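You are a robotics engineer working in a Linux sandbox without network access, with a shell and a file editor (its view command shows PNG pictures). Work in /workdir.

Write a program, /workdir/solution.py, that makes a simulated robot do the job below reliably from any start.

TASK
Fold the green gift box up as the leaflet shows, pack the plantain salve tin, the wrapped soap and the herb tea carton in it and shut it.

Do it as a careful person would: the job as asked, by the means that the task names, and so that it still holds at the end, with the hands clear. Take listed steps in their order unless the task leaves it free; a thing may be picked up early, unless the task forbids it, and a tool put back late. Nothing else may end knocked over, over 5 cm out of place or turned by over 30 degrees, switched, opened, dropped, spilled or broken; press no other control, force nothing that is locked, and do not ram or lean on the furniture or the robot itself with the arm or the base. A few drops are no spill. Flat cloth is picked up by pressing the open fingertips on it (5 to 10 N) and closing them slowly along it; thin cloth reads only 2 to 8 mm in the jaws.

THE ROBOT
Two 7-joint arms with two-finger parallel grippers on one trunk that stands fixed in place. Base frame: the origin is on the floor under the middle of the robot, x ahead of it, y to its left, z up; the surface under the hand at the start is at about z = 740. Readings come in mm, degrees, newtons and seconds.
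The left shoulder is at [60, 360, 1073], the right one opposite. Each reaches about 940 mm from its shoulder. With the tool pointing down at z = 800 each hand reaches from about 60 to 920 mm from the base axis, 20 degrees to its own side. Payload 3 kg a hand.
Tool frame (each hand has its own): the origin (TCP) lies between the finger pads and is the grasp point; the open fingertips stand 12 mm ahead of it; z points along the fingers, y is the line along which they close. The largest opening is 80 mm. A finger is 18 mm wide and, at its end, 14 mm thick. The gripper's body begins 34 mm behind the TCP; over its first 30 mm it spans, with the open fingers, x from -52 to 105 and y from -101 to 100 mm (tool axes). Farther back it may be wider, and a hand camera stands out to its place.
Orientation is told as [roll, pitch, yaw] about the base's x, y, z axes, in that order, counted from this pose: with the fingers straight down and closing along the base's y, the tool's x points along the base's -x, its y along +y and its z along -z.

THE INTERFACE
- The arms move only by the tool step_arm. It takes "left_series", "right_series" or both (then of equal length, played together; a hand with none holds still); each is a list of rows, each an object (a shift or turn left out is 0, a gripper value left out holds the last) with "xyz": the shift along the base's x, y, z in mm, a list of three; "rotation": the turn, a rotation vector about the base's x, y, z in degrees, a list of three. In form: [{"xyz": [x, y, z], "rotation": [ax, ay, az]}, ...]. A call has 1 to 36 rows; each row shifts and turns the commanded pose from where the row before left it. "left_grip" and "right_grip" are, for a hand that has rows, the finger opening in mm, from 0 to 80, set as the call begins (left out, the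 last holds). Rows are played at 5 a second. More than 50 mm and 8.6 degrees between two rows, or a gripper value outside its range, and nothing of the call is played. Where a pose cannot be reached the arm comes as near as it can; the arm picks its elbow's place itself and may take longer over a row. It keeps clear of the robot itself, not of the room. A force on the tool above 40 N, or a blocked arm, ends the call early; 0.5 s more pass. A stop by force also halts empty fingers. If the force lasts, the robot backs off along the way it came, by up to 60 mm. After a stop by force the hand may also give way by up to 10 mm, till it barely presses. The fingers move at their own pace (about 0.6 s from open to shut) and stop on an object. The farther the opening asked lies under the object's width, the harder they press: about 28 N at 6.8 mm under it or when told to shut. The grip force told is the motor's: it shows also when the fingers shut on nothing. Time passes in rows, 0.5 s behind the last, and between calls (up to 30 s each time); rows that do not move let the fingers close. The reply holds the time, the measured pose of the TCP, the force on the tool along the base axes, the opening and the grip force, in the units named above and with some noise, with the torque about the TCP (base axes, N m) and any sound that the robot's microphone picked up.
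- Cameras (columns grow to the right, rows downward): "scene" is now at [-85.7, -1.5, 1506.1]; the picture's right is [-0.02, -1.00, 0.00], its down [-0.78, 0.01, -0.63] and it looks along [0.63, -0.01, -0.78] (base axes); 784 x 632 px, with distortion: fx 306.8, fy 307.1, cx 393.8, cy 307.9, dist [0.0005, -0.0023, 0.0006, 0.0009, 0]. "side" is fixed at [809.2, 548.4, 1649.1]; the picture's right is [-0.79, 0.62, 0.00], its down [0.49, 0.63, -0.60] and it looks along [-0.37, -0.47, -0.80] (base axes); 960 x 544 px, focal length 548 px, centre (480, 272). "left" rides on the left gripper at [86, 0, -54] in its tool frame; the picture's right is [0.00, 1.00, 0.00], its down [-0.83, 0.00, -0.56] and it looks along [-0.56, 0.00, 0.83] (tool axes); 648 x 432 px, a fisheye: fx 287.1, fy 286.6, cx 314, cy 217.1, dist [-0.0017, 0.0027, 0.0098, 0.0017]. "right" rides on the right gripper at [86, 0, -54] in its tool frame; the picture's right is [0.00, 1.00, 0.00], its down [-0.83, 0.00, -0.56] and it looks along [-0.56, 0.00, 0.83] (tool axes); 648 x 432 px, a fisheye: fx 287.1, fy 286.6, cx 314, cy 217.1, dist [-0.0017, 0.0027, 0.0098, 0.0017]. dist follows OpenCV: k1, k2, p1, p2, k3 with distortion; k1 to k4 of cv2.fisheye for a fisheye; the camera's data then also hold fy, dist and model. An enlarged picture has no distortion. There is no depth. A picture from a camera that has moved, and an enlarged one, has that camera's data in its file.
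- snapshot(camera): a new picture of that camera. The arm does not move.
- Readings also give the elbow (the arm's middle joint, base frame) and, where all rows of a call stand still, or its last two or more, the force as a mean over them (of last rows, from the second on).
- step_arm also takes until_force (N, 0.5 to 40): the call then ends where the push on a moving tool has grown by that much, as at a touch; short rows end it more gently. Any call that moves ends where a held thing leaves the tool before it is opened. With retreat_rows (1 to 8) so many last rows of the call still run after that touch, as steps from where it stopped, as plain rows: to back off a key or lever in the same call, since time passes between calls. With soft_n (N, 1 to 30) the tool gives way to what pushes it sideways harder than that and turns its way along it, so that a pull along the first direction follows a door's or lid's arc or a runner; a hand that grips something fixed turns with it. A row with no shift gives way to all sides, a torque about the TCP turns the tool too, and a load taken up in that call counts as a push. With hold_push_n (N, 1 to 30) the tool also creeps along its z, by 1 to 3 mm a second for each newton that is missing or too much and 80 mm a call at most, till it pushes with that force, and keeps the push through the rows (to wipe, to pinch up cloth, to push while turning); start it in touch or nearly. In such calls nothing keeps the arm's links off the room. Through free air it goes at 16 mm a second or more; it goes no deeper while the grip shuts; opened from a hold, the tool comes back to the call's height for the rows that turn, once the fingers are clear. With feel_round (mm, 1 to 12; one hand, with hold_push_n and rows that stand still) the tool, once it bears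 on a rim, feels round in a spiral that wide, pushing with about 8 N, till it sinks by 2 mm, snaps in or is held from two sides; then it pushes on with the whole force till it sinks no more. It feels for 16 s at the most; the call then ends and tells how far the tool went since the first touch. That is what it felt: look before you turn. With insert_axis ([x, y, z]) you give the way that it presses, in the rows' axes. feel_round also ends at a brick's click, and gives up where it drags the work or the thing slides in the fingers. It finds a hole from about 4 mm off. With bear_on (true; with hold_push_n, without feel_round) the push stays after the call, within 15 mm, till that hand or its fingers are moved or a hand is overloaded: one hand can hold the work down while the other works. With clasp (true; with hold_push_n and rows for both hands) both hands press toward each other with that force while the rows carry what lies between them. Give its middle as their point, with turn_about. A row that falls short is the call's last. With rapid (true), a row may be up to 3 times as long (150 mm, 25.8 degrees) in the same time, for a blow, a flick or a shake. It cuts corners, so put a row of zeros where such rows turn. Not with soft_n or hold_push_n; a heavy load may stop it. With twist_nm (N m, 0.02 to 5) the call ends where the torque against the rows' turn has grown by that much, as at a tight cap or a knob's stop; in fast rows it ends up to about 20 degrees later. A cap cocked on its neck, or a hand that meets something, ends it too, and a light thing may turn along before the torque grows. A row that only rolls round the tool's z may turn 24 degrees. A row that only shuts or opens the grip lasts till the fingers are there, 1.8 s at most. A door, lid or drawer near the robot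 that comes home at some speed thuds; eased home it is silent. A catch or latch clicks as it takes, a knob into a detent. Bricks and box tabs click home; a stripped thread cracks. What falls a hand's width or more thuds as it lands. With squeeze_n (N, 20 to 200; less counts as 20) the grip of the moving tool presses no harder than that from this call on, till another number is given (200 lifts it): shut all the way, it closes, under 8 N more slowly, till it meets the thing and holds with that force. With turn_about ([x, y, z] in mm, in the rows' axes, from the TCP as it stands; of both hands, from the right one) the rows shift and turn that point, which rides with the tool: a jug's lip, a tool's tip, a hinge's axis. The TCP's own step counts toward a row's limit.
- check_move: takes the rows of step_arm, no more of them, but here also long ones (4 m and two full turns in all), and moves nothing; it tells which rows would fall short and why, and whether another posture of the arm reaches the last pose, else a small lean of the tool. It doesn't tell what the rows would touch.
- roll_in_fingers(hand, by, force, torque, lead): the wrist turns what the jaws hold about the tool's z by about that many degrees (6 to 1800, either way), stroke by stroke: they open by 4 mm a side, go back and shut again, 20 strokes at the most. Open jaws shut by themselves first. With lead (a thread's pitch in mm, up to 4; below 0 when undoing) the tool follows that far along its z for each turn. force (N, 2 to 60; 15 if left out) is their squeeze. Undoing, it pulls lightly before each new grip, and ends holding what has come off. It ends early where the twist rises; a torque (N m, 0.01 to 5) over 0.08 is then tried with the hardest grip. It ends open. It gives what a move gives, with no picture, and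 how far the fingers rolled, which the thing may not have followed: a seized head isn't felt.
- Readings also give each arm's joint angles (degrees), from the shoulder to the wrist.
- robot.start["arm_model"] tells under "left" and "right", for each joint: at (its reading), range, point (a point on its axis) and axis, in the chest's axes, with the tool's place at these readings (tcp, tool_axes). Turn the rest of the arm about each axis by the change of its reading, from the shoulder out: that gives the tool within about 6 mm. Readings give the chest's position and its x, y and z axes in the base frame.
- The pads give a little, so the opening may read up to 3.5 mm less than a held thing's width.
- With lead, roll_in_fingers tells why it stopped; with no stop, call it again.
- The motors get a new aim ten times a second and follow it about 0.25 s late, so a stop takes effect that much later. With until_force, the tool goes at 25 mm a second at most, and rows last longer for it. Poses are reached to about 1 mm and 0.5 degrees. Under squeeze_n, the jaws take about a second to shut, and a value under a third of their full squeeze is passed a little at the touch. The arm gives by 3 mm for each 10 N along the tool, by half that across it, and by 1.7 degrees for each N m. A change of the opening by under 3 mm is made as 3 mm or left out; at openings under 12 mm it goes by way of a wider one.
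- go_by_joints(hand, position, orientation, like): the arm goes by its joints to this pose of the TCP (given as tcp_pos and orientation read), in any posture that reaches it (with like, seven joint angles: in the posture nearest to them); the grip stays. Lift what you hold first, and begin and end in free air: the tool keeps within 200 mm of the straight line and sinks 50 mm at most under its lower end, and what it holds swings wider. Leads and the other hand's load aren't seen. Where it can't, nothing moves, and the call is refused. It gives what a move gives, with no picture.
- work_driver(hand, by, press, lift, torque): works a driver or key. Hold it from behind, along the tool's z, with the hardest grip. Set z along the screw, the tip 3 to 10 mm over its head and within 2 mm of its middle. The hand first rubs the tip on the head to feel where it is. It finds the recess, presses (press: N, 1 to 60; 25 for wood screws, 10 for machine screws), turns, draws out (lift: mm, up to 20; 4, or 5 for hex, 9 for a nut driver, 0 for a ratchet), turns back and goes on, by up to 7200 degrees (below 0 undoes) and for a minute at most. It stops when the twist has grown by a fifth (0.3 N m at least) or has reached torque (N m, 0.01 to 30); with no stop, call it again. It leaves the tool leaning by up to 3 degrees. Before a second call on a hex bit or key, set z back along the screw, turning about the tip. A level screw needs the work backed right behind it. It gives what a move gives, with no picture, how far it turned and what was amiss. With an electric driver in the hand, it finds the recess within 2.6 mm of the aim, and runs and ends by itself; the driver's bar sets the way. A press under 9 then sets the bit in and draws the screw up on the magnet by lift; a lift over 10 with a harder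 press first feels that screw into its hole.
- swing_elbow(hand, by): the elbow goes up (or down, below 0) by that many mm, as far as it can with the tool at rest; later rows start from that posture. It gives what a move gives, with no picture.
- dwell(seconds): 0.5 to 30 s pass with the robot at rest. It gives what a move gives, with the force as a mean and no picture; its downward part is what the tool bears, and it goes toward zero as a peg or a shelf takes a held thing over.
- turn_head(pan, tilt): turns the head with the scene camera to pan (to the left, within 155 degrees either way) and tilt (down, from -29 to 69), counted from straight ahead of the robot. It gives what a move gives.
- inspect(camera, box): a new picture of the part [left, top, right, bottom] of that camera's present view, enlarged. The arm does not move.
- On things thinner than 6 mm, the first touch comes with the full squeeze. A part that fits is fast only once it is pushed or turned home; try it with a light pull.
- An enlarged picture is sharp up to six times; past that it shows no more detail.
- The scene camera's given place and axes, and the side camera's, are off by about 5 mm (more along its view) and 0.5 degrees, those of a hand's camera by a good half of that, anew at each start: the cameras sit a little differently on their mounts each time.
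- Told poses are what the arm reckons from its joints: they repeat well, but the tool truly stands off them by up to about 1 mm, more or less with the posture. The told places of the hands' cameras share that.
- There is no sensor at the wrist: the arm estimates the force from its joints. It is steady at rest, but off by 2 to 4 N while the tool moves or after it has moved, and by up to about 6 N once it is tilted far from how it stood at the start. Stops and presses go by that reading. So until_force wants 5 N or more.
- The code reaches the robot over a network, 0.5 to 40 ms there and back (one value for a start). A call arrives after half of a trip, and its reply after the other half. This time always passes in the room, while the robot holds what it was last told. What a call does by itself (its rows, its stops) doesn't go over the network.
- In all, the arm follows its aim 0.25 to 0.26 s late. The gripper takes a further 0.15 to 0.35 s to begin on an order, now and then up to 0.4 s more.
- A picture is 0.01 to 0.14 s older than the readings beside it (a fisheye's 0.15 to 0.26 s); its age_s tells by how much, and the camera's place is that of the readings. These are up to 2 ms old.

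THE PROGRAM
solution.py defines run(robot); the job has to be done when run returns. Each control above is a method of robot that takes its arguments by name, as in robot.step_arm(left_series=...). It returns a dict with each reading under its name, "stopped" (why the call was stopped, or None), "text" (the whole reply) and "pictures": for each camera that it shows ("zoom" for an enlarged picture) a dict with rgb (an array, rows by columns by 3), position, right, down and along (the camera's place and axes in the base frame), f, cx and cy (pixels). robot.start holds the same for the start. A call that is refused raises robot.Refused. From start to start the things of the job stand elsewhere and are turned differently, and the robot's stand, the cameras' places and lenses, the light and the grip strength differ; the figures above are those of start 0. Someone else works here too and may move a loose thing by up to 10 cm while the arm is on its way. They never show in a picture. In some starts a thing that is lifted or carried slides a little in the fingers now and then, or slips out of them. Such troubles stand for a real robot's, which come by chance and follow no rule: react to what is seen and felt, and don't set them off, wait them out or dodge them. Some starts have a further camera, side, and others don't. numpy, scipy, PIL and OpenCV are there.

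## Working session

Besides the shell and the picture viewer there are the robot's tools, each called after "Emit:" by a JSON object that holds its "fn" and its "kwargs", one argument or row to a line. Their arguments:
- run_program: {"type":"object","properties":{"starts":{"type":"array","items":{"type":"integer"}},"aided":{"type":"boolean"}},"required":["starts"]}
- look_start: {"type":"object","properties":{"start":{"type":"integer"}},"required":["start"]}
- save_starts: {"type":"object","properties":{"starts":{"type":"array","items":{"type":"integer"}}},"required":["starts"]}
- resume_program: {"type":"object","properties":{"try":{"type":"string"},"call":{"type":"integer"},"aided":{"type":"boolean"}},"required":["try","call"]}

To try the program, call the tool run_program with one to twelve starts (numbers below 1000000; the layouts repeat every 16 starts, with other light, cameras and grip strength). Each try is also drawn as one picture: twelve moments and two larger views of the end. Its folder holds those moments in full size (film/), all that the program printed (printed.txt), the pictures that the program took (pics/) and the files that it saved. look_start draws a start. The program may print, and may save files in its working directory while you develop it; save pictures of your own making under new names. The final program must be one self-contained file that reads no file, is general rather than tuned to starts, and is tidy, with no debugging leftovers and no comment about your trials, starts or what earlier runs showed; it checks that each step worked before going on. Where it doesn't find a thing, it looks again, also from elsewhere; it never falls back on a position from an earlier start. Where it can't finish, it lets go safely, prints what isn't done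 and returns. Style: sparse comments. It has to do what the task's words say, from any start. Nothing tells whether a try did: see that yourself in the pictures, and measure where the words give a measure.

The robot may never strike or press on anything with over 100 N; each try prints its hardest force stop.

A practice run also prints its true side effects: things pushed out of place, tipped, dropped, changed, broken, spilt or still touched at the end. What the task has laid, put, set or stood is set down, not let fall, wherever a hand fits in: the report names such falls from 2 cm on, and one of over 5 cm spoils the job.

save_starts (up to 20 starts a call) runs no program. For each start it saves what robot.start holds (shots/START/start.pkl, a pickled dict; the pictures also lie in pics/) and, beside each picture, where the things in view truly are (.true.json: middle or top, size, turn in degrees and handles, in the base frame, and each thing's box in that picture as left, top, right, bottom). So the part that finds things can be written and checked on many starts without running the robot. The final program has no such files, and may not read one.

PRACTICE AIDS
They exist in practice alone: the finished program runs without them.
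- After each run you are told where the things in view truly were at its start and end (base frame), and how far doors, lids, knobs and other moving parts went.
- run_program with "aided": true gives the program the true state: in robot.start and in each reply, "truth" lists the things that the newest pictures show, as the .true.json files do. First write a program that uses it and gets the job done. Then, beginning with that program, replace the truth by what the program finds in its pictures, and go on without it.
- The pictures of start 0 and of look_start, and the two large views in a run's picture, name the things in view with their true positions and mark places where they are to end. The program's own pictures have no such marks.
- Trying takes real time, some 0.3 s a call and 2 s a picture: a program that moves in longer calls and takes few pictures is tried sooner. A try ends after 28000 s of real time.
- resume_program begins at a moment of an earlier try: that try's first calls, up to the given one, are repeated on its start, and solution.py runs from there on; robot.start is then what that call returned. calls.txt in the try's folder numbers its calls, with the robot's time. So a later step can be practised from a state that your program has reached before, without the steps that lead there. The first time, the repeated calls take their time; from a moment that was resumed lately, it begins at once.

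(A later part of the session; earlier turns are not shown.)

```bash
cd /workdir && cat src/a_model.py src/c_sight.py
```

```text
"""Folds a roll-end gift box from its flat blank, packs three things in it and shuts it.

Box axes: X along the front wall, Y toward the lid, Z up, origin on the table under the middle of the floor.
Lengths are in mm, angles in degrees.
"""
from contextlib import suppress
from functools import cached_property

import cv2
import numpy as np
from scipy.optimize import least_squares
from scipy.spatial.transform import Rotation

TABLE_Z = 740.0
CARD = 3.0
AXES = {'x': (1, 0, 0), 'y': (0, 1, 0), 'z': (0, 0, 1)}
HAND = {-1: 'left', 1: 'right'}


def vec(*v):
    return np.hstack(v).astype(float)


def unit(v):
    return v / np.linalg.norm(v, axis=-1, keepdims=True)


def sin(a):
    return np.sin(np.radians(a))


def cos(a):
    return np.cos(np.radians(a))


def wrap(a, period=360):
    return (a + period / 2) % period - period / 2


def rot(axis, a):
    x, y, z = AXES[axis] if isinstance(axis, str) else axis
    k = np.array([[0, -z, y], [z, 0, -x], [-y, x, 0]], float)
    return np.eye(3) + sin(a) * k + (1 - cos(a)) * k @ k


def mirrored(half):
    return half + [(-x, y) for x, y in half[::-1]]


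def make_panels():
    """name: (parent, point on the crease, axis of the fold, outline in the flat blank)"""
    notch = [(10.5 * cos(a), -108.6 + 10.5 * sin(a)) for a in (75, 45, 20, 0)]
    corner = [(55.5 + 22 * cos(a), 239 + 22 * sin(a)) for a in (0, 22.5, 45, 67.5, 90)]
    ear = [(90, 55.5), (133.5, 55.5), (138, 59.6), (138, 90.9), (113.2, 105.5), (90, 107)]
    inner = [(157.1, 49.4), (211, 46.4), (211, 37), (214, 35), (214, 19), (211, 17)]
    wing = [(82, 112), (92, 114), (102, 119), (112, 128), (122, 141), (130, 154.5), (130, 187), (82, 204)]
    panels = {
        'floor': (None, (0, 0), (0, 0), mirrored([(90, -52.4), (93.2, -52.4), (93.2, 52.4), (90, 52.4)])),
        'front': ('floor', (0, -52.4), (-1, 0), mirrored(notch + [(90, -108.6), (90, -52.4)])),
        'back': ('floor', (0, 52.4), (1, 0), mirrored([(90, 52.4), (90, 109.5), (82, 109.5)])),
        'lid': ('back', (0, 109.5), (1, 0), mirrored([(82, 109.5), (82, 211)])),
        'tuck': ('lid', (0, 211), (1, 0), mirrored([(77.5, 211)] + corner)),
    }
    for s in HAND:
        def side(points, t=1):
            return [(s * x, t * y) for x, y in points]
        panels['front ear', s] = ('front', (90 * s, 0), (0, -s), side(ear, -1))
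        panels['back ear', s] = ('back', (90 * s, 0), (0, -s), side(ear))
        panels['wing', s] = ('lid', (82 * s, 0), (0, -s), side(wing))
        panels['outer', s] = ('floor', (93.2 * s, 0), (0, -s),
                              side([(93.2, -53.5), (150.2, -53.5), (150.2, 53.5), (93.2, 53.5)]))
        panels['top', s] = (('outer', s), (150.2 * s, 0), (0, -s),
                            side([(150.2, -49.7), (157.1, -49.4), (157.1, 49.4), (150.2, 49.7)]))
        panels['inner', s] = (('top', s), (157.1 * s, 0), (0, -s), side(inner) + side(inner[::-1], -1))
    return panels


PANELS = make_panels()
MIDDLE = vec(0, 40, 0)  # of the flat blank


class Box:
    """Where the box stands and how far each crease is folded."""

    def __init__(self, x, y, yaw, folds=None):
        self.x, self.y, self.yaw = x, y, yaw
        self.folds = dict(folds or dict.fromkeys(PANELS, 0.0))

    def but(self, folds):
        return Box(self.x, self.y, self.yaw, {**self.folds, **folds})

    def values(self, names):
        return vec(self.x, self.y, self.yaw, *(self.folds[name] for name in names))

    def with_values(self, values, names):
        return Box(*values[:3], {**self.folds, **dict(zip(names, values[3:]))})

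    @property
    def axes(self):
        return rot('z', self.yaw)

    def world(self, p):
        return np.asarray(p, float) @ self.axes.T + (self.x, self.y, TABLE_Z)

    def local(self, p):
        return (np.asarray(p, float) - (self.x, self.y, TABLE_Z)) @ self.axes

    @cached_property
    def frames(self):
        """For each panel, the turn and shift from the flat blank to box axes."""
        out = {None: (np.eye(3), np.zeros(3))}
        for name, (parent, point, axis, _) in PANELS.items():
            turn, shift = out[parent]
            fold, hinge = rot((*axis, 0), self.folds[name]), vec(*point, CARD / 2)
            out[name] = turn @ fold, shift + turn @ (hinge - fold @ hinge)
        return out

    def on(self, name, x, y, z=0.0):
        """A point of the flat blank, carried along by its panel, in box axes; z = 0 is the outer face."""
        turn, shift = self.frames[name]
        return turn @ vec(x, y, z) + shift

    def normal(self, name):
        """Points from a panel's outer face to its inner one."""
        return self.frames[name][0][:, 2]

    def placed(self):
        """The turns and shifts of all panels from the flat blank to the base frame."""
        turns, shifts = zip(*(self.frames[name] for name in PANELS))
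        return self.axes @ np.array(turns), self.world(shifts)

    def carry(self, panels, flat):
        turns, shifts = self.placed()
        return np.einsum('nij,nj->ni', turns[panels], flat) + shifts[panels]

    def faces(self, eye):
        """For each panel, the z of the face that is turned to the eye."""
        turns, shifts = self.placed()
        return CARD * (((eye - shifts) * turns[:, :, 2]).sum(axis=1) > 0)


GOODS = {'soap': (70, 44, 18), 'carton': (76, 42, 19), 'tin': (53, 53, 18)}
BORDERS = {'soap': (63, 37.6, 1), 'carton': (68.5, 36, -1)}  # of the labels: length, width, light or dark

# Tints are (log R/G, log B/G); those of the goods count from the wood's.
WOOD = vec(0.34, -0.4)
TINTS = {'soap': vec(-0.03, 0.67), 'carton': vec(-0.03, -0.7)}
TINTS_IN_BOX = {'soap': vec(-0.12, 0.62), 'carton': vec(-0.13, -0.8), 'tin': vec(-0.27, 0.14), 'card': vec(-0.62, 0.03)}
GREEN = 0.07


class View:
    """An undistorted picture and its camera."""

    def __init__(self, picture, error):
        self.f, self.centre = picture['f'], vec(picture['cx'], picture['cy']) - 0.5
        self.told = vec(picture['position']), np.array([picture[axis] for axis in ('right', 'down', 'along')], float)
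        self.correct(error)
        rgb = cv2.GaussianBlur(np.float32(picture['rgb']), (0, 0), 0.7)
        logs = np.log(rgb + 4)
        self.light, self.tint = np.logaddexp(logs[..., 0], 3), logs[..., ::2] - logs[..., 1:2]
        wood = (self.tint[..., 0] > 0.2) & (abs(self.tint[..., 1] + 0.47) < 0.22) & (rgb[..., 0] < 245)
        if wood.sum() > 500:  # the table top, the lightest wood in sight, tells the colour cast
            wood &= self.light >= np.percentile(self.light[wood], 60)
            self.tint -= np.median(self.tint[wood], axis=0) - WOOD
        card = (self.tint.max(axis=2) < -GREEN) & (rgb[..., 1] < 235)
        if card.mean() > 0.1:  # wood in the sun is too pale for that, and the card sets it right
            self.tint[..., 0] -= np.clip(np.median(self.tint[card, 0]) + 0.25, 0, 0.1)
        red = self.tint[..., 0]
        blue = self.tint[..., 1] + 0.7 * np.minimum(red + 0.3, 0)  # in daylight the card turns bluish
        sunlit = np.minimum(rgb[..., 1] - 246, rgb[..., 1] - rgb[..., ::2].max(axis=2) - 5) / 100
        self.green = np.maximum(-np.maximum(red, blue) - GREEN, np.where(sunlit > 0, sunlit, -np.inf))

    def correct(self, error):
        """error: the camera's shift and turn on its mount."""
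        eye, axes = self.told
        self.eye, self.axes = eye + error[:3] @ axes, Rotation.from_rotvec(error[3:], degrees=True).as_matrix() @ axes

    def project(self, points):
        rays = (points - self.eye) @ self.axes.T
        return self.centre + self.f * rays[..., :2] / np.maximum(rays[..., 2:], 1)

    def pixel_size(self, points):
        return (points - self.eye) @ self.axes[2] / self.f


def sample(image, pixels):
    return cv2.remap(image, np.float32(np.clip(pixels, -9, 9999)), None, cv2.INTER_LINEAR, borderValue=(np.nan,) * 4)


def grid(xs, ys, z):
    return np.stack(np.broadcast_arrays(xs[None], ys[:, None], z), axis=-1).astype(float)


def fill(image, polygon, value=1):
    cv2.fillPoly(image, [np.int32(np.round(np.asarray(polygon) * 16))], value, shift=4)
    return image


class Outline:
    """Points along the edges of all panels, and which of them a camera can see."""

    def __init__(self):
        self.map = np.full((1200, 1200), -1, np.int16)
        rows = []
        for k, (*_, corners) in enumerate(PANELS.values()):
            corners = np.array(corners, float)
            fill(self.map, 2 * corners + 600, k)
            turning = np.sign(cv2.contourArea(np.float32(corners), True))
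            for a, b in zip(corners, np.roll(corners, -1, axis=0)):
                n = int(np.linalg.norm(b - a) / 4)
                rows += [(k, *(a + (b - a) * (i + 0.5) / n), *unit(b - a) * turning) for i in range(n)]
        rows = np.array(rows)
        self.panel, self.flat = rows[:, 0].astype(int), rows[:, 1:3]
        self.along = np.c_[rows[:, 3:], np.zeros(len(rows))]
        self.outward = np.cross(self.along, (0, 0, 1))
        self.cut = self.panel_at(self.flat + 1.2 * self.outward[:, :2]) < 0

    def panel_at(self, flat):
        column, row = np.int32(np.clip(2 * flat + 600.5, 0, 1199)).T
        return self.map[row, column].T

    def hits(self, turns, shifts, eye, points):
        """How far in front of each point its line of sight meets each panel; NaN where it misses."""
        start, ends = (eye - shifts)[:, None] @ turns, (points - shifts[:, None]) @ turns
        part = (CARD / 2 - start[..., 2]) / (ends - start + 1e-9)[..., 2]
        inside = self.panel_at((start + part[..., None] * (ends - start))[..., :2]) == np.arange(len(turns))[:, None]
        return np.where(inside, (1 - part) * np.linalg.norm(points - eye, axis=1), np.nan)

    def seen(self, box, view):
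        """Where a green face should end in the picture: panels, points of the flat blank, and the way out in pixels."""
        turns, shifts = box.placed()
        flat = np.c_[self.flat, box.faces(view.eye)[self.panel]]
        points = box.carry(self.panel, flat)
        along, outward = (np.einsum('nij,nj->ni', turns[self.panel], v) for v in (self.along, self.outward))
        sight = unit(points - view.eye)
        aside = unit(np.cross(sight, along))
        breadth = (aside * outward).sum(axis=1)
        aside *= np.sign(breadth)[:, None]
        hidden = (self.hits(turns, shifts, view.eye, points - aside) > 3).any(axis=0)
        beside = self.hits(turns, shifts, view.eye, points + 3.5 * aside)
        cut_shows = self.cut & ((outward * sight).sum(axis=1) < -0.4) & ~(beside > 3).any(axis=0)
        shown = ~hidden & (abs(breadth) > 0.08) & (np.isnan(beside).all(axis=0) | cut_shows)
        pixels = view.project(points)
        normals = unit(view.project(points + along) - pixels) @ ((0, 1), (-1, 0))
        normals *= np.sign((normals * (view.project(points + aside) - pixels)).sum(axis=1))[:, None]
        shown &= (pixels > 3).all(axis=1) & (pixels < vec(view.green.shape[::-1]) - 4).all(axis=1)
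        return self.panel[shown], flat[shown], normals[shown]


OUTLINE = Outline()


class Edges:
    """Pairs the edges that a box should show with the nearest ones in a picture."""

    def __init__(self, box, view, reach):
        panel, flat, normals = OUTLINE.seen(box, view)
        if len(panel) < 20:
            raise Trouble('the box is out of sight')
        points = box.carry(panel, flat)
        size, pixels = view.pixel_size(points), view.project(points)
        steps = np.arange(-reach - 1, reach + 0.1, 0.5)
        green = sample(view.green, pixels[:, None] + (steps / size[:, None])[..., None] * normals[:, None])
        before, after = green[:, 2:-1], green[:, 3:]
        ends = (green[:, :-3] > 0) & (before > 0) & (after <= 0)
        offsets = np.where(ends, steps[2:-1] + 0.5 * before / np.where(ends, before - after, 1), np.inf)
        offset = offsets[np.arange(len(panel)), abs(offsets).argmin(axis=1)]
        found = np.isfinite(offset)
        self.view, self.share, self.score = view, found.mean(), found.sum() - (~found).sum()
        self.panel, self.flat, self.normals, self.size = panel[found], flat[found], normals[found], size[found]
        self.pixels = pixels[found] + (offset[found] / self.size + 0.5)[:, None] * self.normals

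    def gaps(self, box):
        expected = self.view.project(box.carry(self.panel, self.flat))
        return ((expected - self.pixels) * self.normals).sum(axis=1) * self.size


def silhouette(box, view, shrink):
    image = np.zeros((view.green.shape[0] // shrink, view.green.shape[1] // shrink), np.uint8)
    for (*_, corners), turn, shift, z in zip(PANELS.values(), *box.placed(), box.faces(view.eye)):
        fill(image, (view.project(np.array(corners) @ turn.T[:2] + z * turn[:, 2] + shift) + 0.5) / shrink - 0.5)
    return image


def green_mask(view, shrink):
    rows, columns = (n // shrink for n in view.green.shape)
    green = view.green[:rows * shrink, :columns * shrink] > 0
    return np.float32(green.reshape(rows, shrink, columns, shrink).mean(axis=(1, 3)))


def fit_silhouette(view, guess, loose):
    """Moves the box, then also its loose folds, one value at a time until it covers the green best."""
    worth = 0.4 - green_mask(view, 3)
    start = values = guess.values(loose)

    def cost(v):
        return (worth * silhouette(guess.with_values(v, loose), view, 3)).sum() + abs(v - start)[3:].sum()
    best = cost(values)
    for step in (8, 8, 4, 4, 2, 2, 1):
        for axis in np.eye(len(values)):
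            for change in (step * axis, -step * axis):
                while (trial := cost(values + change)) < best:
                    best, values = trial, values + change
    return guess.with_values(values, loose)


def fit_edges(view, box, loose, reaches=(12, 8, 5, 3)):
    start = box.values(loose)
    for reach in reaches:
        edges = Edges(box, view, reach)
        fit = least_squares(lambda v: np.r_[edges.gaps(box.with_values(v, loose)), 0.1 * (v - start)],
                            box.values(loose), bounds=(start - 25, start + 25), loss='soft_l1', f_scale=reach / 6,
                            max_nfev=12)
        box = box.with_values(fit.x, loose)
    return box


def fit_box(view, guesses, loose):
    """The fit whose edges show best: a panel in front of another one shows only by its cut edge."""
    fits = [fit_edges(view, fit_silhouette(view, guess, loose), loose) for guess in guesses]
    return max(fits, key=lambda box: Edges(box, view, 2).score)


def search_box(view, box):
    """Finds a box of this shape anywhere in the picture."""
    worth, found = green_mask(view, 4) - 0.5, []
    rows, columns = worth.shape
    padded = np.pad(worth, ((rows // 2,) * 2, (columns // 2,) * 2), constant_values=-0.5)
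    for yaw in range(0, 360, 6):
        trial = Box(box.x, box.y, yaw, box.folds)
        for _ in range(2):
            shape = np.float32(silhouette(trial, view, 4))
            _, score, _, corner = cv2.minMaxLoc(cv2.matchTemplate(padded, shape, cv2.TM_CCORR))
            middle = trial.world(MIDDLE)
            pixel = view.project(middle) + 4 * (vec(corner) - (columns // 2, rows // 2))
            ray = vec((pixel - view.centre) / view.f, 1) @ view.axes
            dx, dy, _ = view.eye + ray * (TABLE_Z - view.eye[2]) / ray[2] - middle
            trial = Box(trial.x + dx, trial.y + dy, yaw, box.folds)
        found.append((score, trial))
    return max(found, key=lambda result: result[0])[1]


def fit_cameras(shots, blank):
    """Finds how each camera sits on its mount from (camera, view) pairs that all show the flat blank."""
    cameras = sorted({camera for camera, _ in shots})
    spread = np.concatenate([vec(5, 5, 8, 0.5, 0.5, 0.5) * (1 if camera == 'scene' else 0.55) for camera in cameras])
    edges = [Edges(fit_box(view, [blank], []), view, 8) for _, view in shots]

    def misfit(v):
        errors = dict(zip(cameras, v[3:].reshape(-1, 6)))
        for camera, view in shots:
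            view.correct(errors[camera])
        gaps = np.concatenate([e.gaps(Box(*v[:3])) for e in edges])
        return np.r_[gaps / (1 + gaps ** 2) ** 0.25, 3 * v[3:] / spread]
    values = np.r_[blank.values([]), 0 * spread]
    for _ in range(2):
        values = least_squares(misfit, values, max_nfev=15).x
        misfit(values)
        edges = [Edges(Box(*values[:3]), view, 5) for _, view in shots]
    if min(e.share for e in edges) < 0.6:
        raise Trouble('the cameras disagree about the blank')
    return Box(*values[:3]), dict(zip(cameras, values[3:].reshape(-1, 6)))


def line_strength(view, frame, lengths, depths):
    """For lines on the table along the frame's X, over how much of their length the colour changes sharply."""
    pixels = view.project(frame.world(grid(lengths, depths, 0)))
    colour = sample(np.dstack([view.light, 1.5 * view.tint]), pixels)
    colour[sample(view.green, pixels) > 0] = np.nan
    kernel = np.float32(np.repeat((0.4, -1.33, 0, 1.33, -0.4), (3, 3, 1, 3, 3)))[:, None]
    steps = np.tanh(np.linalg.norm(cv2.filter2D(colour, -1, kernel), axis=2)) ** 2
    return np.nansum(steps, axis=1) / (np.isfinite(steps).sum(axis=1) + 20)


def find_front_edge(views):
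    """A frame on the table's front edge, straight ahead of the robot, with Y into the table."""
    lengths, depths = np.arange(-350, 300, 5.0), np.arange(280, 640, 1.5)  # beyond the robot's own trunk
    scores = {yaw: np.prod([line_strength(view, Box(0, 0, yaw), lengths, depths) for view in views], axis=0)
              for yaw in np.arange(-108, -72, 0.5)}
    yaw = max(scores, key=lambda yaw: scores[yaw].max())
    if scores[yaw].max() < 0.33 ** len(views):
        raise Trouble("the table's edge is not to be seen")
    return Box(depths[scores[yaw].argmax()] / -sin(yaw), 0, yaw)


def find_right_end(view, edge):
    depths = np.arange(-750, -200, 1.5)
    scores = line_strength(view, Box(edge.x, edge.y, edge.yaw + 90), np.arange(10, 280, 2.0), depths)
    return -depths[scores.argmax()] if scores.max() > 0.25 else 750


def likeness(view, name, boxed):
    tint, card = view.tint - WOOD, view.green > 0
    if boxed:
        nearest = np.argmin([np.linalg.norm(tint - other, axis=2) for other in TINTS_IN_BOX.values()], axis=0)
        return np.float32((nearest == list(TINTS_IN_BOX).index(name)) & ~card)
    own, grey = TINTS[name], name == 'soap' and tint.sum(axis=2) < 0.2
    return np.float32(np.where(card | grey, 0, np.clip(tint @ own / (own @ own), 0, 1)))


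def rectangle(length, width):
    return np.array([(x, y, 0) for x, y in mirrored([(width / 2, -length / 2), (width / 2, length / 2)])])


def find_good(view, name, box, frame, xs, ys):
    """Score, place and yaw of the best match by colour on this grid of the frame, the box for a thing in it."""
    (length, width, height), boxed = GOODS[name], frame is box
    like = likeness(view, name, boxed)
    if boxed:
        rim = box.world([(x, y, 58) for x, y in mirrored([(84, -48), (84, 50)])])
        like[fill(np.zeros(like.shape, np.uint8), view.project(rim)) == 0] = np.nan
    else:
        like[silhouette(box, view, 1) > 0] = 0
    disc = np.array([(25 * cos(a), 25 * sin(a), 0) for a in range(0, 360, 12)])
    shape = disc if name == 'tin' else rectangle(length, width)
    lean = 0 if boxed else height / 2
    z = CARD * boxed + height - lean

    def match(xs, ys, yaws):
        step, spots = xs[1] - xs[0], grid(xs, ys, z)
        image = np.nan_to_num(sample(like, view.project(frame.world(spots))) - 0.5)
        sight = spots.mean(axis=(0, 1)) - frame.local(view.eye)
        half, results = int(70 / step), []
        for yaw in yaws[:1] if name == 'tin' else yaws:
            corners = np.vstack([shape @ rot('z', yaw).T + t * lean * sight / sight[2] for t in (-1, 1)])[:, :2]
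            hull = cv2.convexHull(np.float32(corners))[:, 0]
            inside = fill(np.zeros((2 * half + 1,) * 2, np.uint8), hull / step + half)
            around = (cv2.distanceTransform(1 - inside, cv2.DIST_L2, 5) < 9 / step) & (inside == 0)
            contrast = inside / inside.sum() - around / around.sum()
            _, score, _, (i, j) = cv2.minMaxLoc(cv2.filter2D(image, -1, contrast, borderType=cv2.BORDER_CONSTANT))
            results.append((score, xs[i], ys[j], yaw))
        return max(results)
    _, x, y, yaw = match(xs, ys, np.arange(0, 180, 15))
    near = np.arange(-70, 70, 0.7)
    score, x, y, yaw = match(x + near, y + near, np.arange(yaw - 30, yaw + 30, 1.5))
    return score, frame.world((x, y, 0)), frame.yaw + yaw


def thin_lines(view, spots, shade, width, gain):
    light = np.nan_to_num(sample(view.light, view.project(spots)))
    disc = cv2.getStructuringElement(cv2.MORPH_ELLIPSE, (width, width))
    return np.tanh(gain * cv2.morphologyEx(shade * light, cv2.MORPH_TOPHAT, disc))


def find_tin(view, frame, xs, ys):
    """By the ring on its label, since wood in the sun is as pale as the tin."""
    xs, ys = (np.arange(v[0], v[-1], 0.5) for v in (xs, ys))
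    lines = thin_lines(view, frame.world(grid(xs, ys, GOODS['tin'][2])), -1, 7, 16)
    radius = 0.5 * np.hypot(*np.mgrid[-48:49, -48:49])
    ring, blank = abs(radius - 20.75) < 0.4, abs(radius - 18.2) < 0.5
    _, score, _, (i, j) = cv2.minMaxLoc(cv2.filter2D(lines, -1, ring / ring.sum() - blank / blank.sum()))
    return score, frame.world((xs[i], ys[j], 0)), frame.yaw


def fit_border(view, name, spot, yaw):
    """Refines the find of a block on the thin line round its label, which glare and shadows do not shift."""
    (length, width, shade), step, frame = BORDERS[name], 0.35, Box(*spot[:2], 0)
    near = step * np.arange(-200, 201)
    lines = thin_lines(view, frame.world(grid(near, near, GOODS[name][2])), shade, 9, 8)
    results = []
    for turn in yaw + np.arange(-12, 12, 0.75):
        corners = (rectangle(length, width) @ rot('z', turn).T)[:, :2] / step + 120
        border = cv2.polylines(np.zeros((241, 241), np.float32), [np.int32(np.round(corners * 16))], True, 1, shift=4)
        _, score, _, corner = cv2.minMaxLoc(cv2.matchTemplate(lines, border / border.sum(), cv2.TM_CCORR))
        results.append((score, *step * (vec(corner) - 80), turn))
    score, x, y, yaw = max(results)
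    return score, frame.world((x, y, 0)), yaw
```

```bash
cd /workdir && cat src/d_bench.py; cat rec.py stu.py vlib.py; tail -130 runs/101_start104/calls.txt | cut -c1-150 | grep -v check_move | grep -n -i "inspect\|snapshot\|turn_head"
```

```text
UPRIGHT = (0, -15, 0, 142, 0, 52, 0)
LEANING_IN = (25, 20, 35, 140, -115, 65, -15)
JUT = 72  # from the table's edge to the middle of the box's floor while it is folded


def touching(point, normal, axes, opening=0.0):
    """Where the fingertips have to be so that they touch a face at this point when they push along the normal."""
    corners = np.array([(x, y * (opening / 2 + 14.5), z) for x, z in ((-9, -3), (-6, 0), (6, 0), (9, -3))
                        for y in (-1, 1)]) @ axes.T
    return point - normal * (corners @ normal).max()


def sweep(a, b, step=5):
    return np.linspace(a, b, int(abs(b - a) / step) + 2)


class Bench:
    """What is known of the table and the box, and the moves and looks that every step needs."""

    def __init__(self, robot):
        self.robot, self.arms = robot, Arms(robot)
        self.errors = dict.fromkeys(('scene', 'left', 'right'), np.zeros(6))
        self.head = self.box = self.edge = self.right_end = self.middle = None
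        self.moved = set()  # goods that have been set aside
        self.loose = []  # creases that have been bent and that nothing holds yet

    def at(self, point, axes):
        return self.box.world(point), self.box.axes @ axes

    def here(self, s):
        return self.box.local(self.arms.aim[s][0])

    def offset(self, s, *shift):
        return self.arms.shifted(s, self.box.axes @ vec(*shift))

    def press(self, s, x, y, axes, opening, force=22, via=None):
        rest = touching(vec(x, y, CARD), vec(0, 0, -1), axes, opening)
        way = [*(via or [rest + (0, 0, 80)]), rest + (0, 0, 11)]
        self.arms.go({s: [self.at(p, axes) for p in way]}, grip={s: opening})
        self.arms.go({s: [self.at(rest - (0, 0, 1), axes)]}, 3)
        self.arms.bear(s, force)

    def stand_by(self, s, axes, other=None):
        """Brings a hand to its side of the box, and the other one too if its axes are given."""
        poses = {s: axes} if other is None else {s: axes, -s: other}
        self.arms.go({t: [self.at((250 * t, -40, 150), poses[t])] for t in poses})

    def rest(self, *sides):
        """Takes the hands out of the head camera's way."""
        homes = {s: (vec(480, -400 * s, 980), DOWN) for s in sides or HAND}
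        raised = {s: self.arms.shifted(s, 0, 0, max(0, 880 - self.arms.aim[s][0][2])) for s in homes}
        self.arms.move({s: [raised[s], home] for s, home in homes.items()}, 45)
        for s, home in homes.items():
            with suppress(self.robot.Refused):
                self.arms.swing(s, home, UPRIGHT)

    def let_go(self):
        """Sets down what is held and draws both hands back, the one that holds the box down last."""
        for s in sorted(HAND, key=lambda s: (self.arms.grips(s), self.arms.force(s)[2])):
            point, axes = self.arms.aim[s]
            if self.arms.grips(s):
                self.arms.move({s: [(vec(point[:2], TABLE_Z + 9), axes)]}, 5, until_force=6)
            if axes[2, 2] < -cos(40):
                self.arms.move({s: [self.arms.aim[s]] * 5}, grip={s: min(80, self.arms.opening(s) + 25)})
            self.arms.move({s: [self.arms.shifted(s, -back * axes[:, 2]) for back in (4, 8, 12, 16, 80)]}, 20)
        self.rest()

    def zoom(self, camera, box):
        reply = self.robot.inspect(camera=camera, box=[int(v) for v in box])
        return View(reply['pictures']['zoom'], self.errors[camera])

    def turn_head(self, pan):
        self.robot.turn_head(pan=pan, tilt=50)
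        self.head = View(self.robot.snapshot(camera='scene')['pictures']['scene'], self.errors['scene'])

    def from_head(self, frame, xs, ys, zs=(0,)):
        pixels = self.head.project(frame.world([(x, y, z) for x in xs for y in ys for z in zs]))
        pixels = np.clip(pixels, 0, self.head.green.shape[::-1])
        return self.zoom('scene', (*pixels.min(axis=0), *pixels.max(axis=0)))

    def from_hand(self, s):
        return self.zoom(HAND[s], (110, 10, 520, 310))

    def search(self, box):
        for pan in (0, 30, -30):
            self.turn_head(pan)
            ahead = Box(600 * cos(pan), 600 * sin(pan), pan - 90, box.folds)
            view = self.from_head(ahead, (-480, 480), (-330, 400))
            box = fit_silhouette(view, search_box(view, ahead), [])
            if green_mask(view, 3)[silhouette(box, view, 3) > 0].mean() > 0.6:
                return box
        raise Trouble('the green box is not to be seen')

    def look(self, *guesses):
        """Measures where the box stands and how far the loose creases are folded; guesses are likely folds."""
        for _ in range(2):
            flat = all(self.box.but(folds).folds['back'] < 20 for folds in (*guesses, {}))
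            upright = self.box.folds['back'] > 65
            view = self.from_head(self.box, (-240, 240), (-130, 110 if upright else 290), (0, 60 if flat else 215))
            box = fit_box(view, [self.box.but(folds) for folds in (*guesses, {})], self.loose)
            self.seen(view, box, self.loose, guesses)
            if Edges(box, view, 2.5).share > 0.6:
                self.box = box
                return
            self.box = self.search(self.box.but(guesses[0] if guesses else {})).but(self.box.folds)
        raise Trouble('the box is in a shape that cannot be made out')

    def look_at_lid(self):
        """For the head camera a lid that is ajar lies within the outline of the box, so a hand looks from the side."""
        self.look({'lid': 90, 'tuck': 90})
        self.arms.go({-1: [self.at((-220, 0, 95), from_side(-1, 80))] * 3}, grip={-1: 80})
        view = self.from_hand(-1)
        self.rest(-1)
        worth = 0.4 - green_mask(view, 2)
        shapes = [self.box.but({'lid': lid, 'tuck': max(55, lid), ('wing', -1): 90, ('wing', 1): 90})
                  for lid in range(90, -10, -2)]
        self.box = min(shapes, key=lambda box: (worth * silhouette(box, view, 2)).sum())
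        self.seen(view, self.box, ['lid', 'tuck'], ())

    def survey(self, aside, height):
        """Finds the blank and the table's edges, and on the blank how the cameras sit."""
        self.rest()
        self.box = self.search(Box(0, 0, 0))
        shots = [('scene', self.from_head(self.box, (-240, 240), (-130, 290)))]
        x, y, _ = self.box.world(MIDDLE)
        above = Box(min(x, 620), np.clip(y, -100, 100), -90)
        for depth, spin in ((-50, 0), (0, 90)):
            poses = {s: (above.world((aside * s, depth, height)), above.axes @ stance(spin * s)) for s in HAND}
            self.arms.go({s: [poses[s]] * 3 for s in HAND}, grip=dict.fromkeys(HAND, 80))
            shots += [(HAND[s], self.from_hand(s)) for s in HAND]
        self.box, self.errors = fit_cameras(shots, self.box)
        self.edge = find_front_edge([view for _, view in shots[-2:]])
        self.right_end = find_right_end(self.from_head(self.edge, (150, 750), (0, 350)), self.edge)
        self.middle = np.clip(self.right_end - 385, -80, 0)
        self.note(f'edge {self.edge.x:.1f} {self.edge.yaw} end {self.right_end} {self.errors}')
from vlib import *
import glob
def survey(run):
    fs=sorted(glob.glob(f'/workdir/runs/{run}/pics/*_zoom.png'),key=lambda f:int(f.split('/')[-1].split('_')[0]))
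    V=[View(load(f),np.zeros(6)) for f in fs[:7]]
    box=fit_silhouette(V[0],search_box(V[0],Box(600,0,-90)),[])
    shots=list(zip(['scene','left','right','left','right'],V[1:6]))
    box,errors=fit_cameras(shots,box)
    edge=find_front_edge(V[4:6]); V[6].correct(errors['scene'])
    end=find_right_end(V[6],edge)
    return box,errors,edge,end,fs
"""stu.py RUN_startN ... -> state.py from the survey pictures of unaided runs"""
import sys
from rec import *
np.set_printoptions(legacy='1.25')
out={}
for a in sys.argv[1:]:
    r,t=a.split(':'); box,errors,edge,end,fs=survey(r)
    l=[l.split() for l in open(f'/workdir/runs/{r}/calls.txt') if l[0].isdigit() and float(l.split()[1])<=float(t)][-1]; print(r,l)
    out[float(l[1])]=dict(box=(box.x,box.y,box.yaw,box.folds),edge=(edge.x,edge.y,edge.yaw),right_end=end,middle=np.clip(end-385,-80,0),loose=[],errors={k:list(v) for k,v in errors.items()})
open('/workdir/state.py','w').write(f'\nSTATES={out!r}\n')
import cv2,numpy as np,json,pickle
def truth(i):
    T={}
    for cam in ('left','right','scene','side'):
        try: d=json.load(open(f'/workdir/shots/{i}/pics/000_{cam}.true.json'))
        except: continue
        T.update({x['name']:x for x in (d if isinstance(d,list) else d.get('things',d))})
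    return T
def pinhole(p):
    p=dict(p)
    if 'dist' in p:
        K=np.array([[p['f'],0,p['cx']],[0,p['fy'],p['cy']],[0,0,1]]); N=K.copy(); N[1,1]=p['f']
        p['rgb']=cv2.fisheye.undistortImage(p['rgb'],K,np.array(p['dist']),Knew=N) if p['model']=='fisheye' else cv2.undistort(p['rgb'],K,np.array(p['dist']),None,N)
    return p
def pics(i): return {k:pinhole(p) for k,p in pickle.load(open(f'/workdir/shots/{i}/start.pkl','rb'))['pictures'].items()}
def load(f):
    p=json.load(open(f[:-4]+'.json')); p={k:np.array(v) if isinstance(v,list) else v for k,v in p.items()}; p['rgb']=cv2.imread(f)[:,:,::-1].copy(); return p
for _f in ('a_model','b_arms','c_sight'): exec(compile(open(f'/workdir/src/{_f}.py').read(),f'/workdir/src/{_f}.py','exec'))
np.set_printoptions(precision=1,suppress=True,linewidth=200)
FULL={'soap':'wrapped soap','tin':'plantain salve tin','carton':'herb tea carton'}
23:510 858.9 s inspect
43:530 904.4 s inspect
63:550 949.6 s inspect
83:570 994.0 s inspect
103:590 1040.3 s inspect
123:610 1085.4 s inspect
```

View /workdir/runs/101_start104/pics/665_zoom.png

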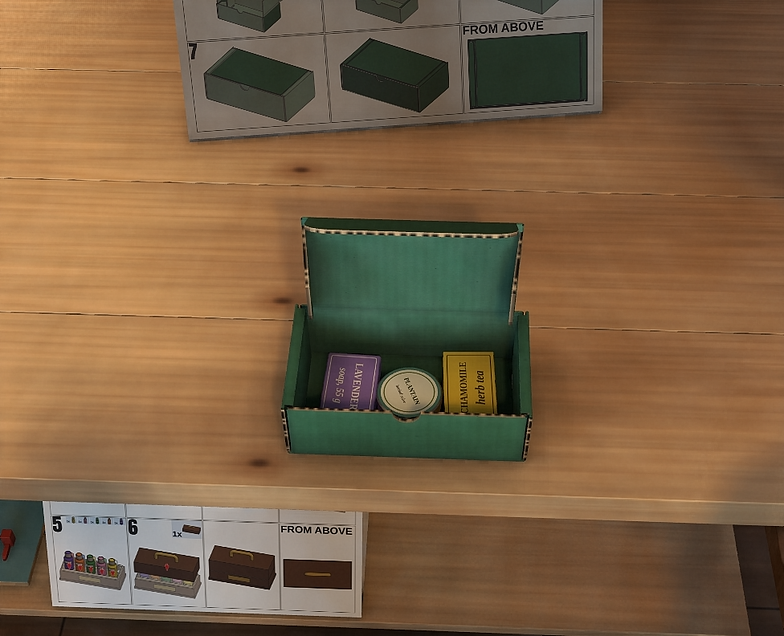

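```bash
cd /workdir && cat src/e_fold.py
```

```text
class Folding(Bench):
    """The strokes that fold the box."""

    def slide_blank(self):
        """Two pairs of fingertips turn the blank, or draw it on until its front wall juts out over the table's edge."""
        turn = wrap(self.edge.yaw - self.box.yaw)
        half = np.clip(0.65 * turn, -35, 35)  # the fingertips slip
        start, goal = self.edge.local(self.box.world(MIDDLE)), vec(self.middle, JUT, 0) + MIDDLE

        def through(*stops):
            return {s: [(self.edge.world(centre + rot('z', a) @ (105 * s, 0, z)),
                         self.edge.axes @ rot('z', a) @ camera_out(s, -4)) for centre, a, z in stops] for s in HAND}
        self.arms.go(through((start, -half, 70), (start, -half, 12)), grip=dict.fromkeys(HAND, 0))
        self.arms.go(through((start, -half, 0)), 4)
        self.arms.go(through((goal, -half, 0), *((goal, a, 0) for a in sweep(-half, half))), 10)
        self.note('slid', 1)
        self.arms.go(through((goal, half, 10), (goal, half, 60)))

    def fold_front(self):
        axes, first = stance(180, 0, 52), max(-25, self.box.folds['front'] - 30)

        def under(a):
            return self.at(self.box.but({'front': a}).on('front', 28, -99.4) + axes @ (-7.5, 0, 1.5), axes)
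        ready, height = self.at((28, -115, 170), axes), under(first)[0][2] - TABLE_Z
        self.arms.swing(1, ready, LEANING_IN)
        self.arms.go({-1: [self.at((-180, 40, 160), stance(-180, 0, -25))], 1: [self.at((28, -124, 30), axes)]},
                     grip={-1: 80, 1: 0})
        self.press(-1, 15, 3, stance(-180, 0, -25), 80, 26)
        self.arms.go({1: [self.at((28, -124, height + 8), axes), under(first)]}, 20)
        self.arms.go({1: [under(a) for a in sweep(first, 142)]}, 6)
        self.arms.wait(8)
        self.note('front held', 1, (0, -50, 20))
        self.arms.go({1: [under(a) for a in sweep(142, 70, 10)]}, 10)
        self.arms.go({1: [self.offset(1, 0, -30, 10)]})
        self.arms.lift_off(-1, 100)
        self.arms.go({-1: [self.offset(-1, -200, 0, 60)]})
        self.rest(-1)
        self.arms.go({1: [ready]})
        self.arms.swing(1, (vec(480, -400, 980), DOWN), UPRIGHT)
        self.note('front', 1, (0, -50, 20))

    def way_in(self, s):
        """Low and along the front, clear of the lid."""
        return self.at((125 * s, -118, 74), camera_out(s, -10))

    @property
    def sag(self):
        """How far a hand on the front wall leans out with it; upright, it would push a loose back wall over."""
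        return np.clip(89 - self.box.folds['front'], 0, 4.5)

    def grip_front(self, s, x=50, lean=0):
        axes = rot('x', self.sag) @ camera_out(s, lean)
        spot = self.box.on('front', s * x, -52.4 - 32, CARD / 2)
        over = vec(spot[0], spot[1] - 29, 66)
        way = [self.at(over + p, axes) for p in ((0, -35, 4), 0, (0, 0, -25))]
        self.arms.go({s: [self.way_in(s), *way]}, 30, grip={s: 80})
        self.arms.go({s: [self.at(spot + (0, -10, 0), axes), self.at(spot, axes)]})
        self.arms.set_grip(s, 0, 6)
        if not 1.5 < self.arms.opening(s) < 5:
            raise Trouble('the front wall is not in the fingers')
        return axes

    def straighten(self):
        """Draws the box by its front wall back to the middle of the workplace if it has strayed."""
        x, y, _ = self.edge.local(self.box.world((0, 0, 0)))
        depth = max(82, 445 - self.edge.x)
        if abs(x - self.middle) < 20 and -20 < y - depth < 13 and abs(wrap(self.box.yaw - self.edge.yaw)) < 6:
            return
        s = 1 if self.box.folds['outer', -1] > 20 else -1
        self.stand_by(s, camera_out(s))
        axes, held = self.grip_front(s, 10), self.here(s)
        self.box = Box(*self.edge.world((self.middle, depth, 0))[:2], self.edge.yaw, self.box.folds)
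        self.arms.go({s: [self.at(held, axes)]}, 5, carrying=True)
        self.free_front(s)
        self.rest()
        self.look()

    def hold_front(self, s, x, lean=0):
        axes = self.grip_front(s, x, lean)
        self.arms.go({s: [self.at((s * x, -52.4 - 32 * sin(self.sag), 28.3), axes)]}, 3)

    def free_front(self, s):
        self.arms.set_grip(s, 80)
        up = 66 - self.here(s)[2]
        way = [self.offset(s, 0, y, z) for y, z in ((-29, 8), (-29, up), (-64, up + 4))]
        self.arms.go({s: [*way, self.way_in(s)]})
        self.stand_by(s, camera_out(s))

    def get_under_lid(self, axes):
        """The left hand lifts the blank by its front wall and lays the lid on the right fingers."""
        self.arms.go({1: [self.at((200, 150, 90), axes)]}, grip={1: 0})
        self.grip_front(-1, 30)
        held, hinge = self.here(-1), vec(0, -52.4, 0)

        def tipped(a, z):
            return self.at(hinge + rot('x', a) @ (held - hinge) + (0, 4, z), rot('x', a) @ camera_out(-1))
        self.arms.go({-1: [tipped(18, 6), tipped(36, 10), tipped(36, 120)]}, 20, carrying=True)
        self.arms.go({1: [self.at((160, 150, 62), axes), self.at((91, 145, 62), axes)]}, 25, carrying=True)
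        self.arms.go({-1: [tipped(36, 30), tipped(18, 10), tipped(0, 1)]}, 20, carrying=True)
        self.arms.set_grip(-1, 50)
        self.arms.go({-1: [self.offset(-1, 0, 0, 70)]})

    def fold_back(self):
        axes, first = rot('z', 14) @ from_side(1, 84), max(33, self.box.folds['back'] - 15)

        def behind(a, out=0):
            state = self.box.but({'back': a, 'lid': 6})
            return self.at(touching(state.on('lid', 90 + out, 165 - a / 17), state.normal('lid'), axes), axes)

        def on_wall(a):
            state, upright = self.box.but({'back': a}), stance(-180, 0, -10)
            return self.at(touching(state.on('back', -30, 91), state.normal('back'), upright), upright)
        self.stand_by(-1, camera_out(-1))
        if self.box.folds['back'] < 40:
            self.get_under_lid(axes)
            self.press(-1, -30, -3, stance(front=4), 80)
            self.arms.go({1: [behind(a) for a in sweep(42, 82)]}, 12)
            self.arms.wait(4)
            self.arms.go({1: [behind(a) for a in sweep(82, first, 10)]}, 25)
            self.arms.lift_off(-1, 90)
            self.rest(-1)
            self.look({'back': 42})
        else:
            self.arms.go({1: [behind(first, 120), behind(first)]}, grip={1: 0})
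        self.press(-1, -188, 0, camera_out(-1, 8), 68, 26)
        self.arms.go({1: [behind(a) for a in sweep(first, 148)]}, 12)
        self.arms.wait(4)
        self.arms.lift_off(-1, 100)
        self.arms.go({-1: [self.at((-40, 45, 115), stance(-180, 0, -10)), on_wall(128)]}, grip={-1: 50})
        self.arms.go({-1: [on_wall(a) for a in sweep(128, 156)]}, 4)
        self.arms.wait(8)
        self.note('back held', -1, (30, -20, 30), 110)
        self.arms.go({-1: [on_wall(a) for a in sweep(156, 128, 10)] + [self.at((-60, 60, 120), stance(-180, 0, -10)),
                                                                       self.at((-270, 60, 150), stance(-160))]})
        self.arms.go({1: [behind(a) for a in sweep(148, 72, 10)] + [behind(72, 80)]}, 20)

    def fold_ears(self, s):
        axes, low = from_side(s, 47), 11

        def round_crease(t, a, aside, r=38):
            lean = np.interp(a, (30, 65), (62, 47)) if t > 0 else 47
            x, y = 94.5 + r * cos(a) + 1.5 * sin(a), 55.5 - r * sin(a) + aside
            return self.at((s * x, t * y, low + lean - 47), from_side(s, lean))
        a0, a1 = (min(40, self.box.folds[ear, s] - 16) for ear in ('back ear', 'front ear'))
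        holder, way_in = stance(front=4), [(-150 * s, -50, 105), (-34 * s, -38, 72), (-34 * s, -32, 26)]
        self.stand_by(s, axes, holder)
        self.press(-s, -34 * s, -4, holder, 50, 20, way_in)
        self.arms.go({s: [self.at((200 * s, 60, 70), from_side(s, 62))]}, grip={s: 40})
        self.arms.go({s: [round_crease(1, a0, -20, 64), round_crease(1, a0, -20, 42)]}, 20)
        self.arms.go({s: [round_crease(1, a, -20, np.interp(a, (-40, 0), (42, 38))) for a in sweep(a0, 78, 10)]}, 7)
        self.note('back ear', s, (80 * s, 0, 50), 100)
        self.arms.go({s: [self.at((160 * s, 0, low + 3), axes)]}, 20)
        self.arms.go({s: [self.at((160 * s, -60, low + 3), axes), round_crease(-1, a1, 14.5, 64),
                          round_crease(-1, a1, 14.5)]}, 20, grip={s: 0})
        self.arms.go({s: [round_crease(-1, a, 14.5) for a in sweep(a1, 76, 10)]}, 7)
        self.arms.go({s: [self.at((155 * s, -30, low + 3), axes)]}, 20)
        self.arms.go({s: [self.at((150 * s, 0, low + 3), axes)] * 3}, grip={s: 52})
        self.arms.go({s: [self.at((95 * s, 0, low + 3), axes), self.at((76 * s, 0, low), axes)]}, 6)
        self.arms.wait(8)
        self.note('ears in', s, (80 * s, 0, 30), 80)
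        self.arms.go({s: [self.at((160 * s, 0, low + 3), axes), self.at((190 * s, 0, 90), axes)]}, 25)
        self.arms.lift_off(-s, 12)
        self.arms.go({-s: [self.at(p, holder) for p in way_in[::-1]]})
        self.stand_by(-s, holder)

    def raise_side(self, s):
        axes, inner = rot('z', -12 * s) @ from_side(s, 72), ('inner', s)

        def under(a):
            state = self.box.but({('outer', s): a, ('top', s): 6, inner: 4})
            return touching(state.on(inner, 190 * s, -36), state.normal(inner), axes)
        height = under(25)[2]
        self.stand_by(-s, camera_out(-s))
        self.arms.go({s: [self.at((260 * s, -36, 110), axes), self.at((250 * s, -36, height), axes)]}, grip={s: 0})
        self.grip_front(-s, 45)
        held, hinge = self.here(-s), vec(0, -52.4, 0)

        def tipped(a, z):
            return self.at(hinge + rot('x', a) @ vec(held[0], 0, held[2]) + (0, -1, z), rot('x', a) @ camera_out(-s))
        self.arms.go({-s: [tipped(12, 2), tipped(12, height + 45)]}, 20, carrying=True)
        self.arms.go({s: [self.at((194 * s, -36, height), axes)]}, 20, carrying=True)
        self.arms.go({-s: [tipped(12, height + 10)]}, 15, carrying=True)
        self.arms.go({-s: [tipped(12, -2)], s: [self.at(under(25), axes)]}, 10, carrying=True)
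        self.note('down', s, (90 * s, 0, 50), 100)
        self.arms.go({s: [self.at(under(a), axes) for a in sweep(25, 91)]}, 10)
        self.arms.go({-s: [tipped(self.sag, -1)]})
        self.arms.wait(6)
        self.note('up', s, (90 * s, 0, 50), 100)
        self.arms.go({s: [self.at(under(a), axes) for a in sweep(91, 32, 10)]}, 20)
        self.arms.go({s: [self.offset(s, 70 * s, 0, 0)]})
        self.free_front(-s)

    def roll_side(self, s):
        gap, line, inner = 50, -9, ('inner', s)

        def pushing(up, over):
            top = min(90, over * 0.75)
            state = self.box.but({('outer', s): up, ('top', s): top, inner: over - top})
            x, _, z = state.on(inner, (190 if over else 211) * s, 0)
            z -= 0 if over else np.interp(up, (45, 88), (11, 14))
            return self.at((x + s * (gap / 2 + np.interp(over, (70, 100), (14.5, 0))), line, z), stance())
        way = [pushing(a, 0) for a in sweep(self.box.folds['outer', s] - 10, 88)]
        way += [pushing(91, a) for a in sweep(6, 125, 6)]
        self.stand_by(-s, camera_out(-s), stance())
        self.arms.go({s: [(way[0][0] + (0, 0, 70), way[0][1]), way[0]]}, grip={s: gap})
        self.hold_front(-s, 60, 12)
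        self.note('holding', -s, (70 * s, 0, 50), 100)
        self.box = self.box.but({('top', s): 90, inner: 90})
        self.arms.go({s: way}, 7)
        self.note('over', s, (70 * s, 0, 50), 90)
        for width, z in ((38, 34), (32, 24), (26, 17), (21, 17)):
            self.arms.move({s: [self.at(((96.5 - width / 2) * s, line, z), stance())]}, 4)
            self.arms.move({s: [self.arms.aim[s]] * 3}, grip={s: width})
            self.note(f'width {width}', s, (70 * s, 0, 30), 80)
        self.arms.set_grip(-s, 30)
        self.latch(s)
        self.arms.set_grip(s, 80)
        self.arms.go({s: [self.at(p, stance()) for p in ((92 * s, -25, 72), (250 * s, -40, 150))]})
        self.free_front(-s)

    def latch(self, s):
        """A pinch brings the inner wall's tabs over their slots, and the palm presses them home."""
        above, width = self.at((89.5 * s, -9, 20), stance()), 10
        for _ in range(6):
            self.arms.go({s: [above]}, 4)
            self.arms.set_grip(s, 0, 7)
            thickness = self.arms.opening(s)
            for _ in range(5):  # a tight pinch would take up the push, a slack one lets the tabs spring back
                self.arms.set_grip(s, width, 8)
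                self.note(f'loose {width:.1f} {thickness} {self.arms.reply[HAND[s] + "_finger_force"]}', s)
                if not self.arms.grips(s) and self.arms.opening(s) < thickness + 0.8:
                    break
                width += 0.3 if self.arms.grips(s) else -0.3
                self.arms.set_grip(s, 14)
            for _ in range(2):
                self.arms.bear(s, 32)
                self.arms.wait(3)
            self.rod('pressed', s, 'scene')
            self.arms.go({s: [above]}, 3, grip={s: 20})
            if self.arms.clicks >= 2:
                break

    def hold_side(self, s, x=87.5, y=-10, gap=56):
        """Holds the box down by the top of a side wall, with the hand out of the lid's way."""
        self.arms.go({s: [self.at((far * s, y, 76), from_side(s, 80)) for far in (170, 115)]}, grip={s: gap})
        self.arms.go({s: [self.at((x * s, y, z), from_side(s, 80)) for z in (74, 67)]}, 4)
        self.arms.bear(s, 22)

    def free_side(self, s):
        self.arms.lift_off(s, 8)
        self.arms.go({s: [self.offset(s, 100 * s, 0, 10)]})

    def pushing(self, folds, name, axes, contacts):
        """contacts: corners of a fingertip, each with the spot that it meets as it rolls over the panel."""
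        state = self.box.but(folds)
        normal = state.normal(name)
        corner, spot = max(contacts, key=lambda contact: contact[0] @ normal)
        return self.at(state.on(name, *spot) - corner, axes)

    def fold_wing(self, s):
        """A pinch leaves it just past square: short of that it lands on the side wall, and far past it on the goods."""
        axes, wing = from_side(s, 80), ('wing', s)
        contacts = [(vec(-s, -39.5, 0), (124 * s, 163.5)), (vec(-s, -25, 0), (109.5 * s, 163.5))]

        def folded(a):
            lid = self.box.folds['lid'] + np.interp(a, (70, 115), (1, -4))
            return self.pushing({wing: a, 'lid': lid}, wing, axes, contacts)
        start = np.clip(self.box.folds[wing], 0, 90) - 25
        first, astride = folded(start), self.at(self.box.on('lid', 53 * s, 163.5, 6), axes)
        self.stand_by(s, axes, from_side(-s, 80))
        self.hold_side(-s)
        self.arms.go({s: [(first[0] + self.box.axes @ (70 * s, 0, 0), first[1]), first]}, grip={s: 50})
        self.arms.go({s: [folded(a) for a in sweep(start, 115, 8)] + [astride]}, 8)
        self.note('wing before', s, (60 * s, 30, 110), 100)
        self.arms.set_grip(s, 14.5)
        self.arms.wait(8)
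        self.note('wing held', s, (60 * s, 30, 110), 100)
        self.arms.set_grip(s, 50)
        self.arms.go({s: [folded(a) for a in sweep(115, 70, 15)]}, 15)
        self.arms.go({s: [self.offset(s, 80 * s, 0, 0)]})
        self.free_side(-s)

    def start_tuck(self):
        axes, contacts = from_side(1, 80), [(vec(0, -39.5, -7), (52, 251))]

        def folded(a):
            return self.pushing({'tuck': a, 'lid': np.interp(a, (0, 40), (0, 8))}, 'tuck', axes, contacts)
        self.stand_by(1, axes, camera_out(-1))
        self.hold_front(-1, 50, 27)  # its body backs the lid
        first = folded(-35)
        self.arms.go({1: [(first[0] + self.box.axes @ (100, 0, 0), first[1]), first]}, grip={1: 50})
        self.arms.go({1: [folded(a) for a in sweep(-35, 90, 8)]}, 8)
        self.arms.wait(7)
        self.note('tuck 90', 1, (0, 30, 140), 120)
        self.arms.go({1: [folded(a) for a in sweep(90, 25, 12)]}, 15)
        self.arms.go({1: [self.offset(1, 120, 0, 10)]})
        self.free_front(-1)

    def shut_lid(self):
        """One finger on the tuck flap and one on the lid carry both down until the flap is behind the front wall."""
        gap, lid, tuck = 40, self.box.folds['lid'], 45

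        def on_tuck(a):
            contacts = [(vec(0, -gap / 2 - 14.5, 0), (0, 256)), (vec(0, -gap / 2, 0), (0, 241.5))]
            return self.pushing({'lid': lid, 'tuck': a}, 'tuck', camera_out(1), contacts)

        def astride(a):
            lean = np.interp(a, (15, 60), (0, 20))
            state, half = self.box.but({'lid': a, 'tuck': 112}), rot('x', lean) @ (0, gap / 2, 0)
            normals = [state.normal(name) for name in ('lid', 'tuck')]
            depths = [n @ (state.on(name, 0, 211) - t * half) for n, name, t in zip(normals, ('lid', 'tuck'), (1, -1))]
            return self.at(np.linalg.solve(normals + [vec(1, 0, 0)], depths + [0]), rot('x', lean) @ camera_out(1))

        def on_lid(a, lean, y):
            turn = rot('x', lean)
            return self.pushing({'lid': a}, 'lid', turn @ camera_out(1), [(turn @ (0, gap / 2, 0), (0, y))])
        first = on_tuck(tuck)
        self.stand_by(1, camera_out(1), from_side(-1, 80))
        self.hold_side(-1, 89, -1.5, 78)
        self.arms.go({1: [self.at((200, -20, 240), camera_out(1)), (first[0] + (0, 0, 40), first[1])]}, grip={1: gap})
        self.arms.go({1: [(first[0] + (0, 0, 8), first[1])]})
        self.arms.go({1: [on_tuck(a) for a in sweep(tuck, 98)]}, 6)
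        self.arms.go({1: [astride(a) for a in sweep(lid + 8, 68)]}, 4)
        self.note('lid 68', 1, (0, 0, 90), 130)
        self.arms.go({1: [on_lid(72, 6, 173), on_lid(77, 0, 176), on_lid(88, 0, 180), on_lid(94, 0, 180)]}, 4)
        self.note('pressed', 1, (0, 0, 60), 130)
        self.arms.wait(8)
        self.arms.go({1: [self.offset(1, 0, 0, 70)]}, 15)
        self.free_side(-1)
```

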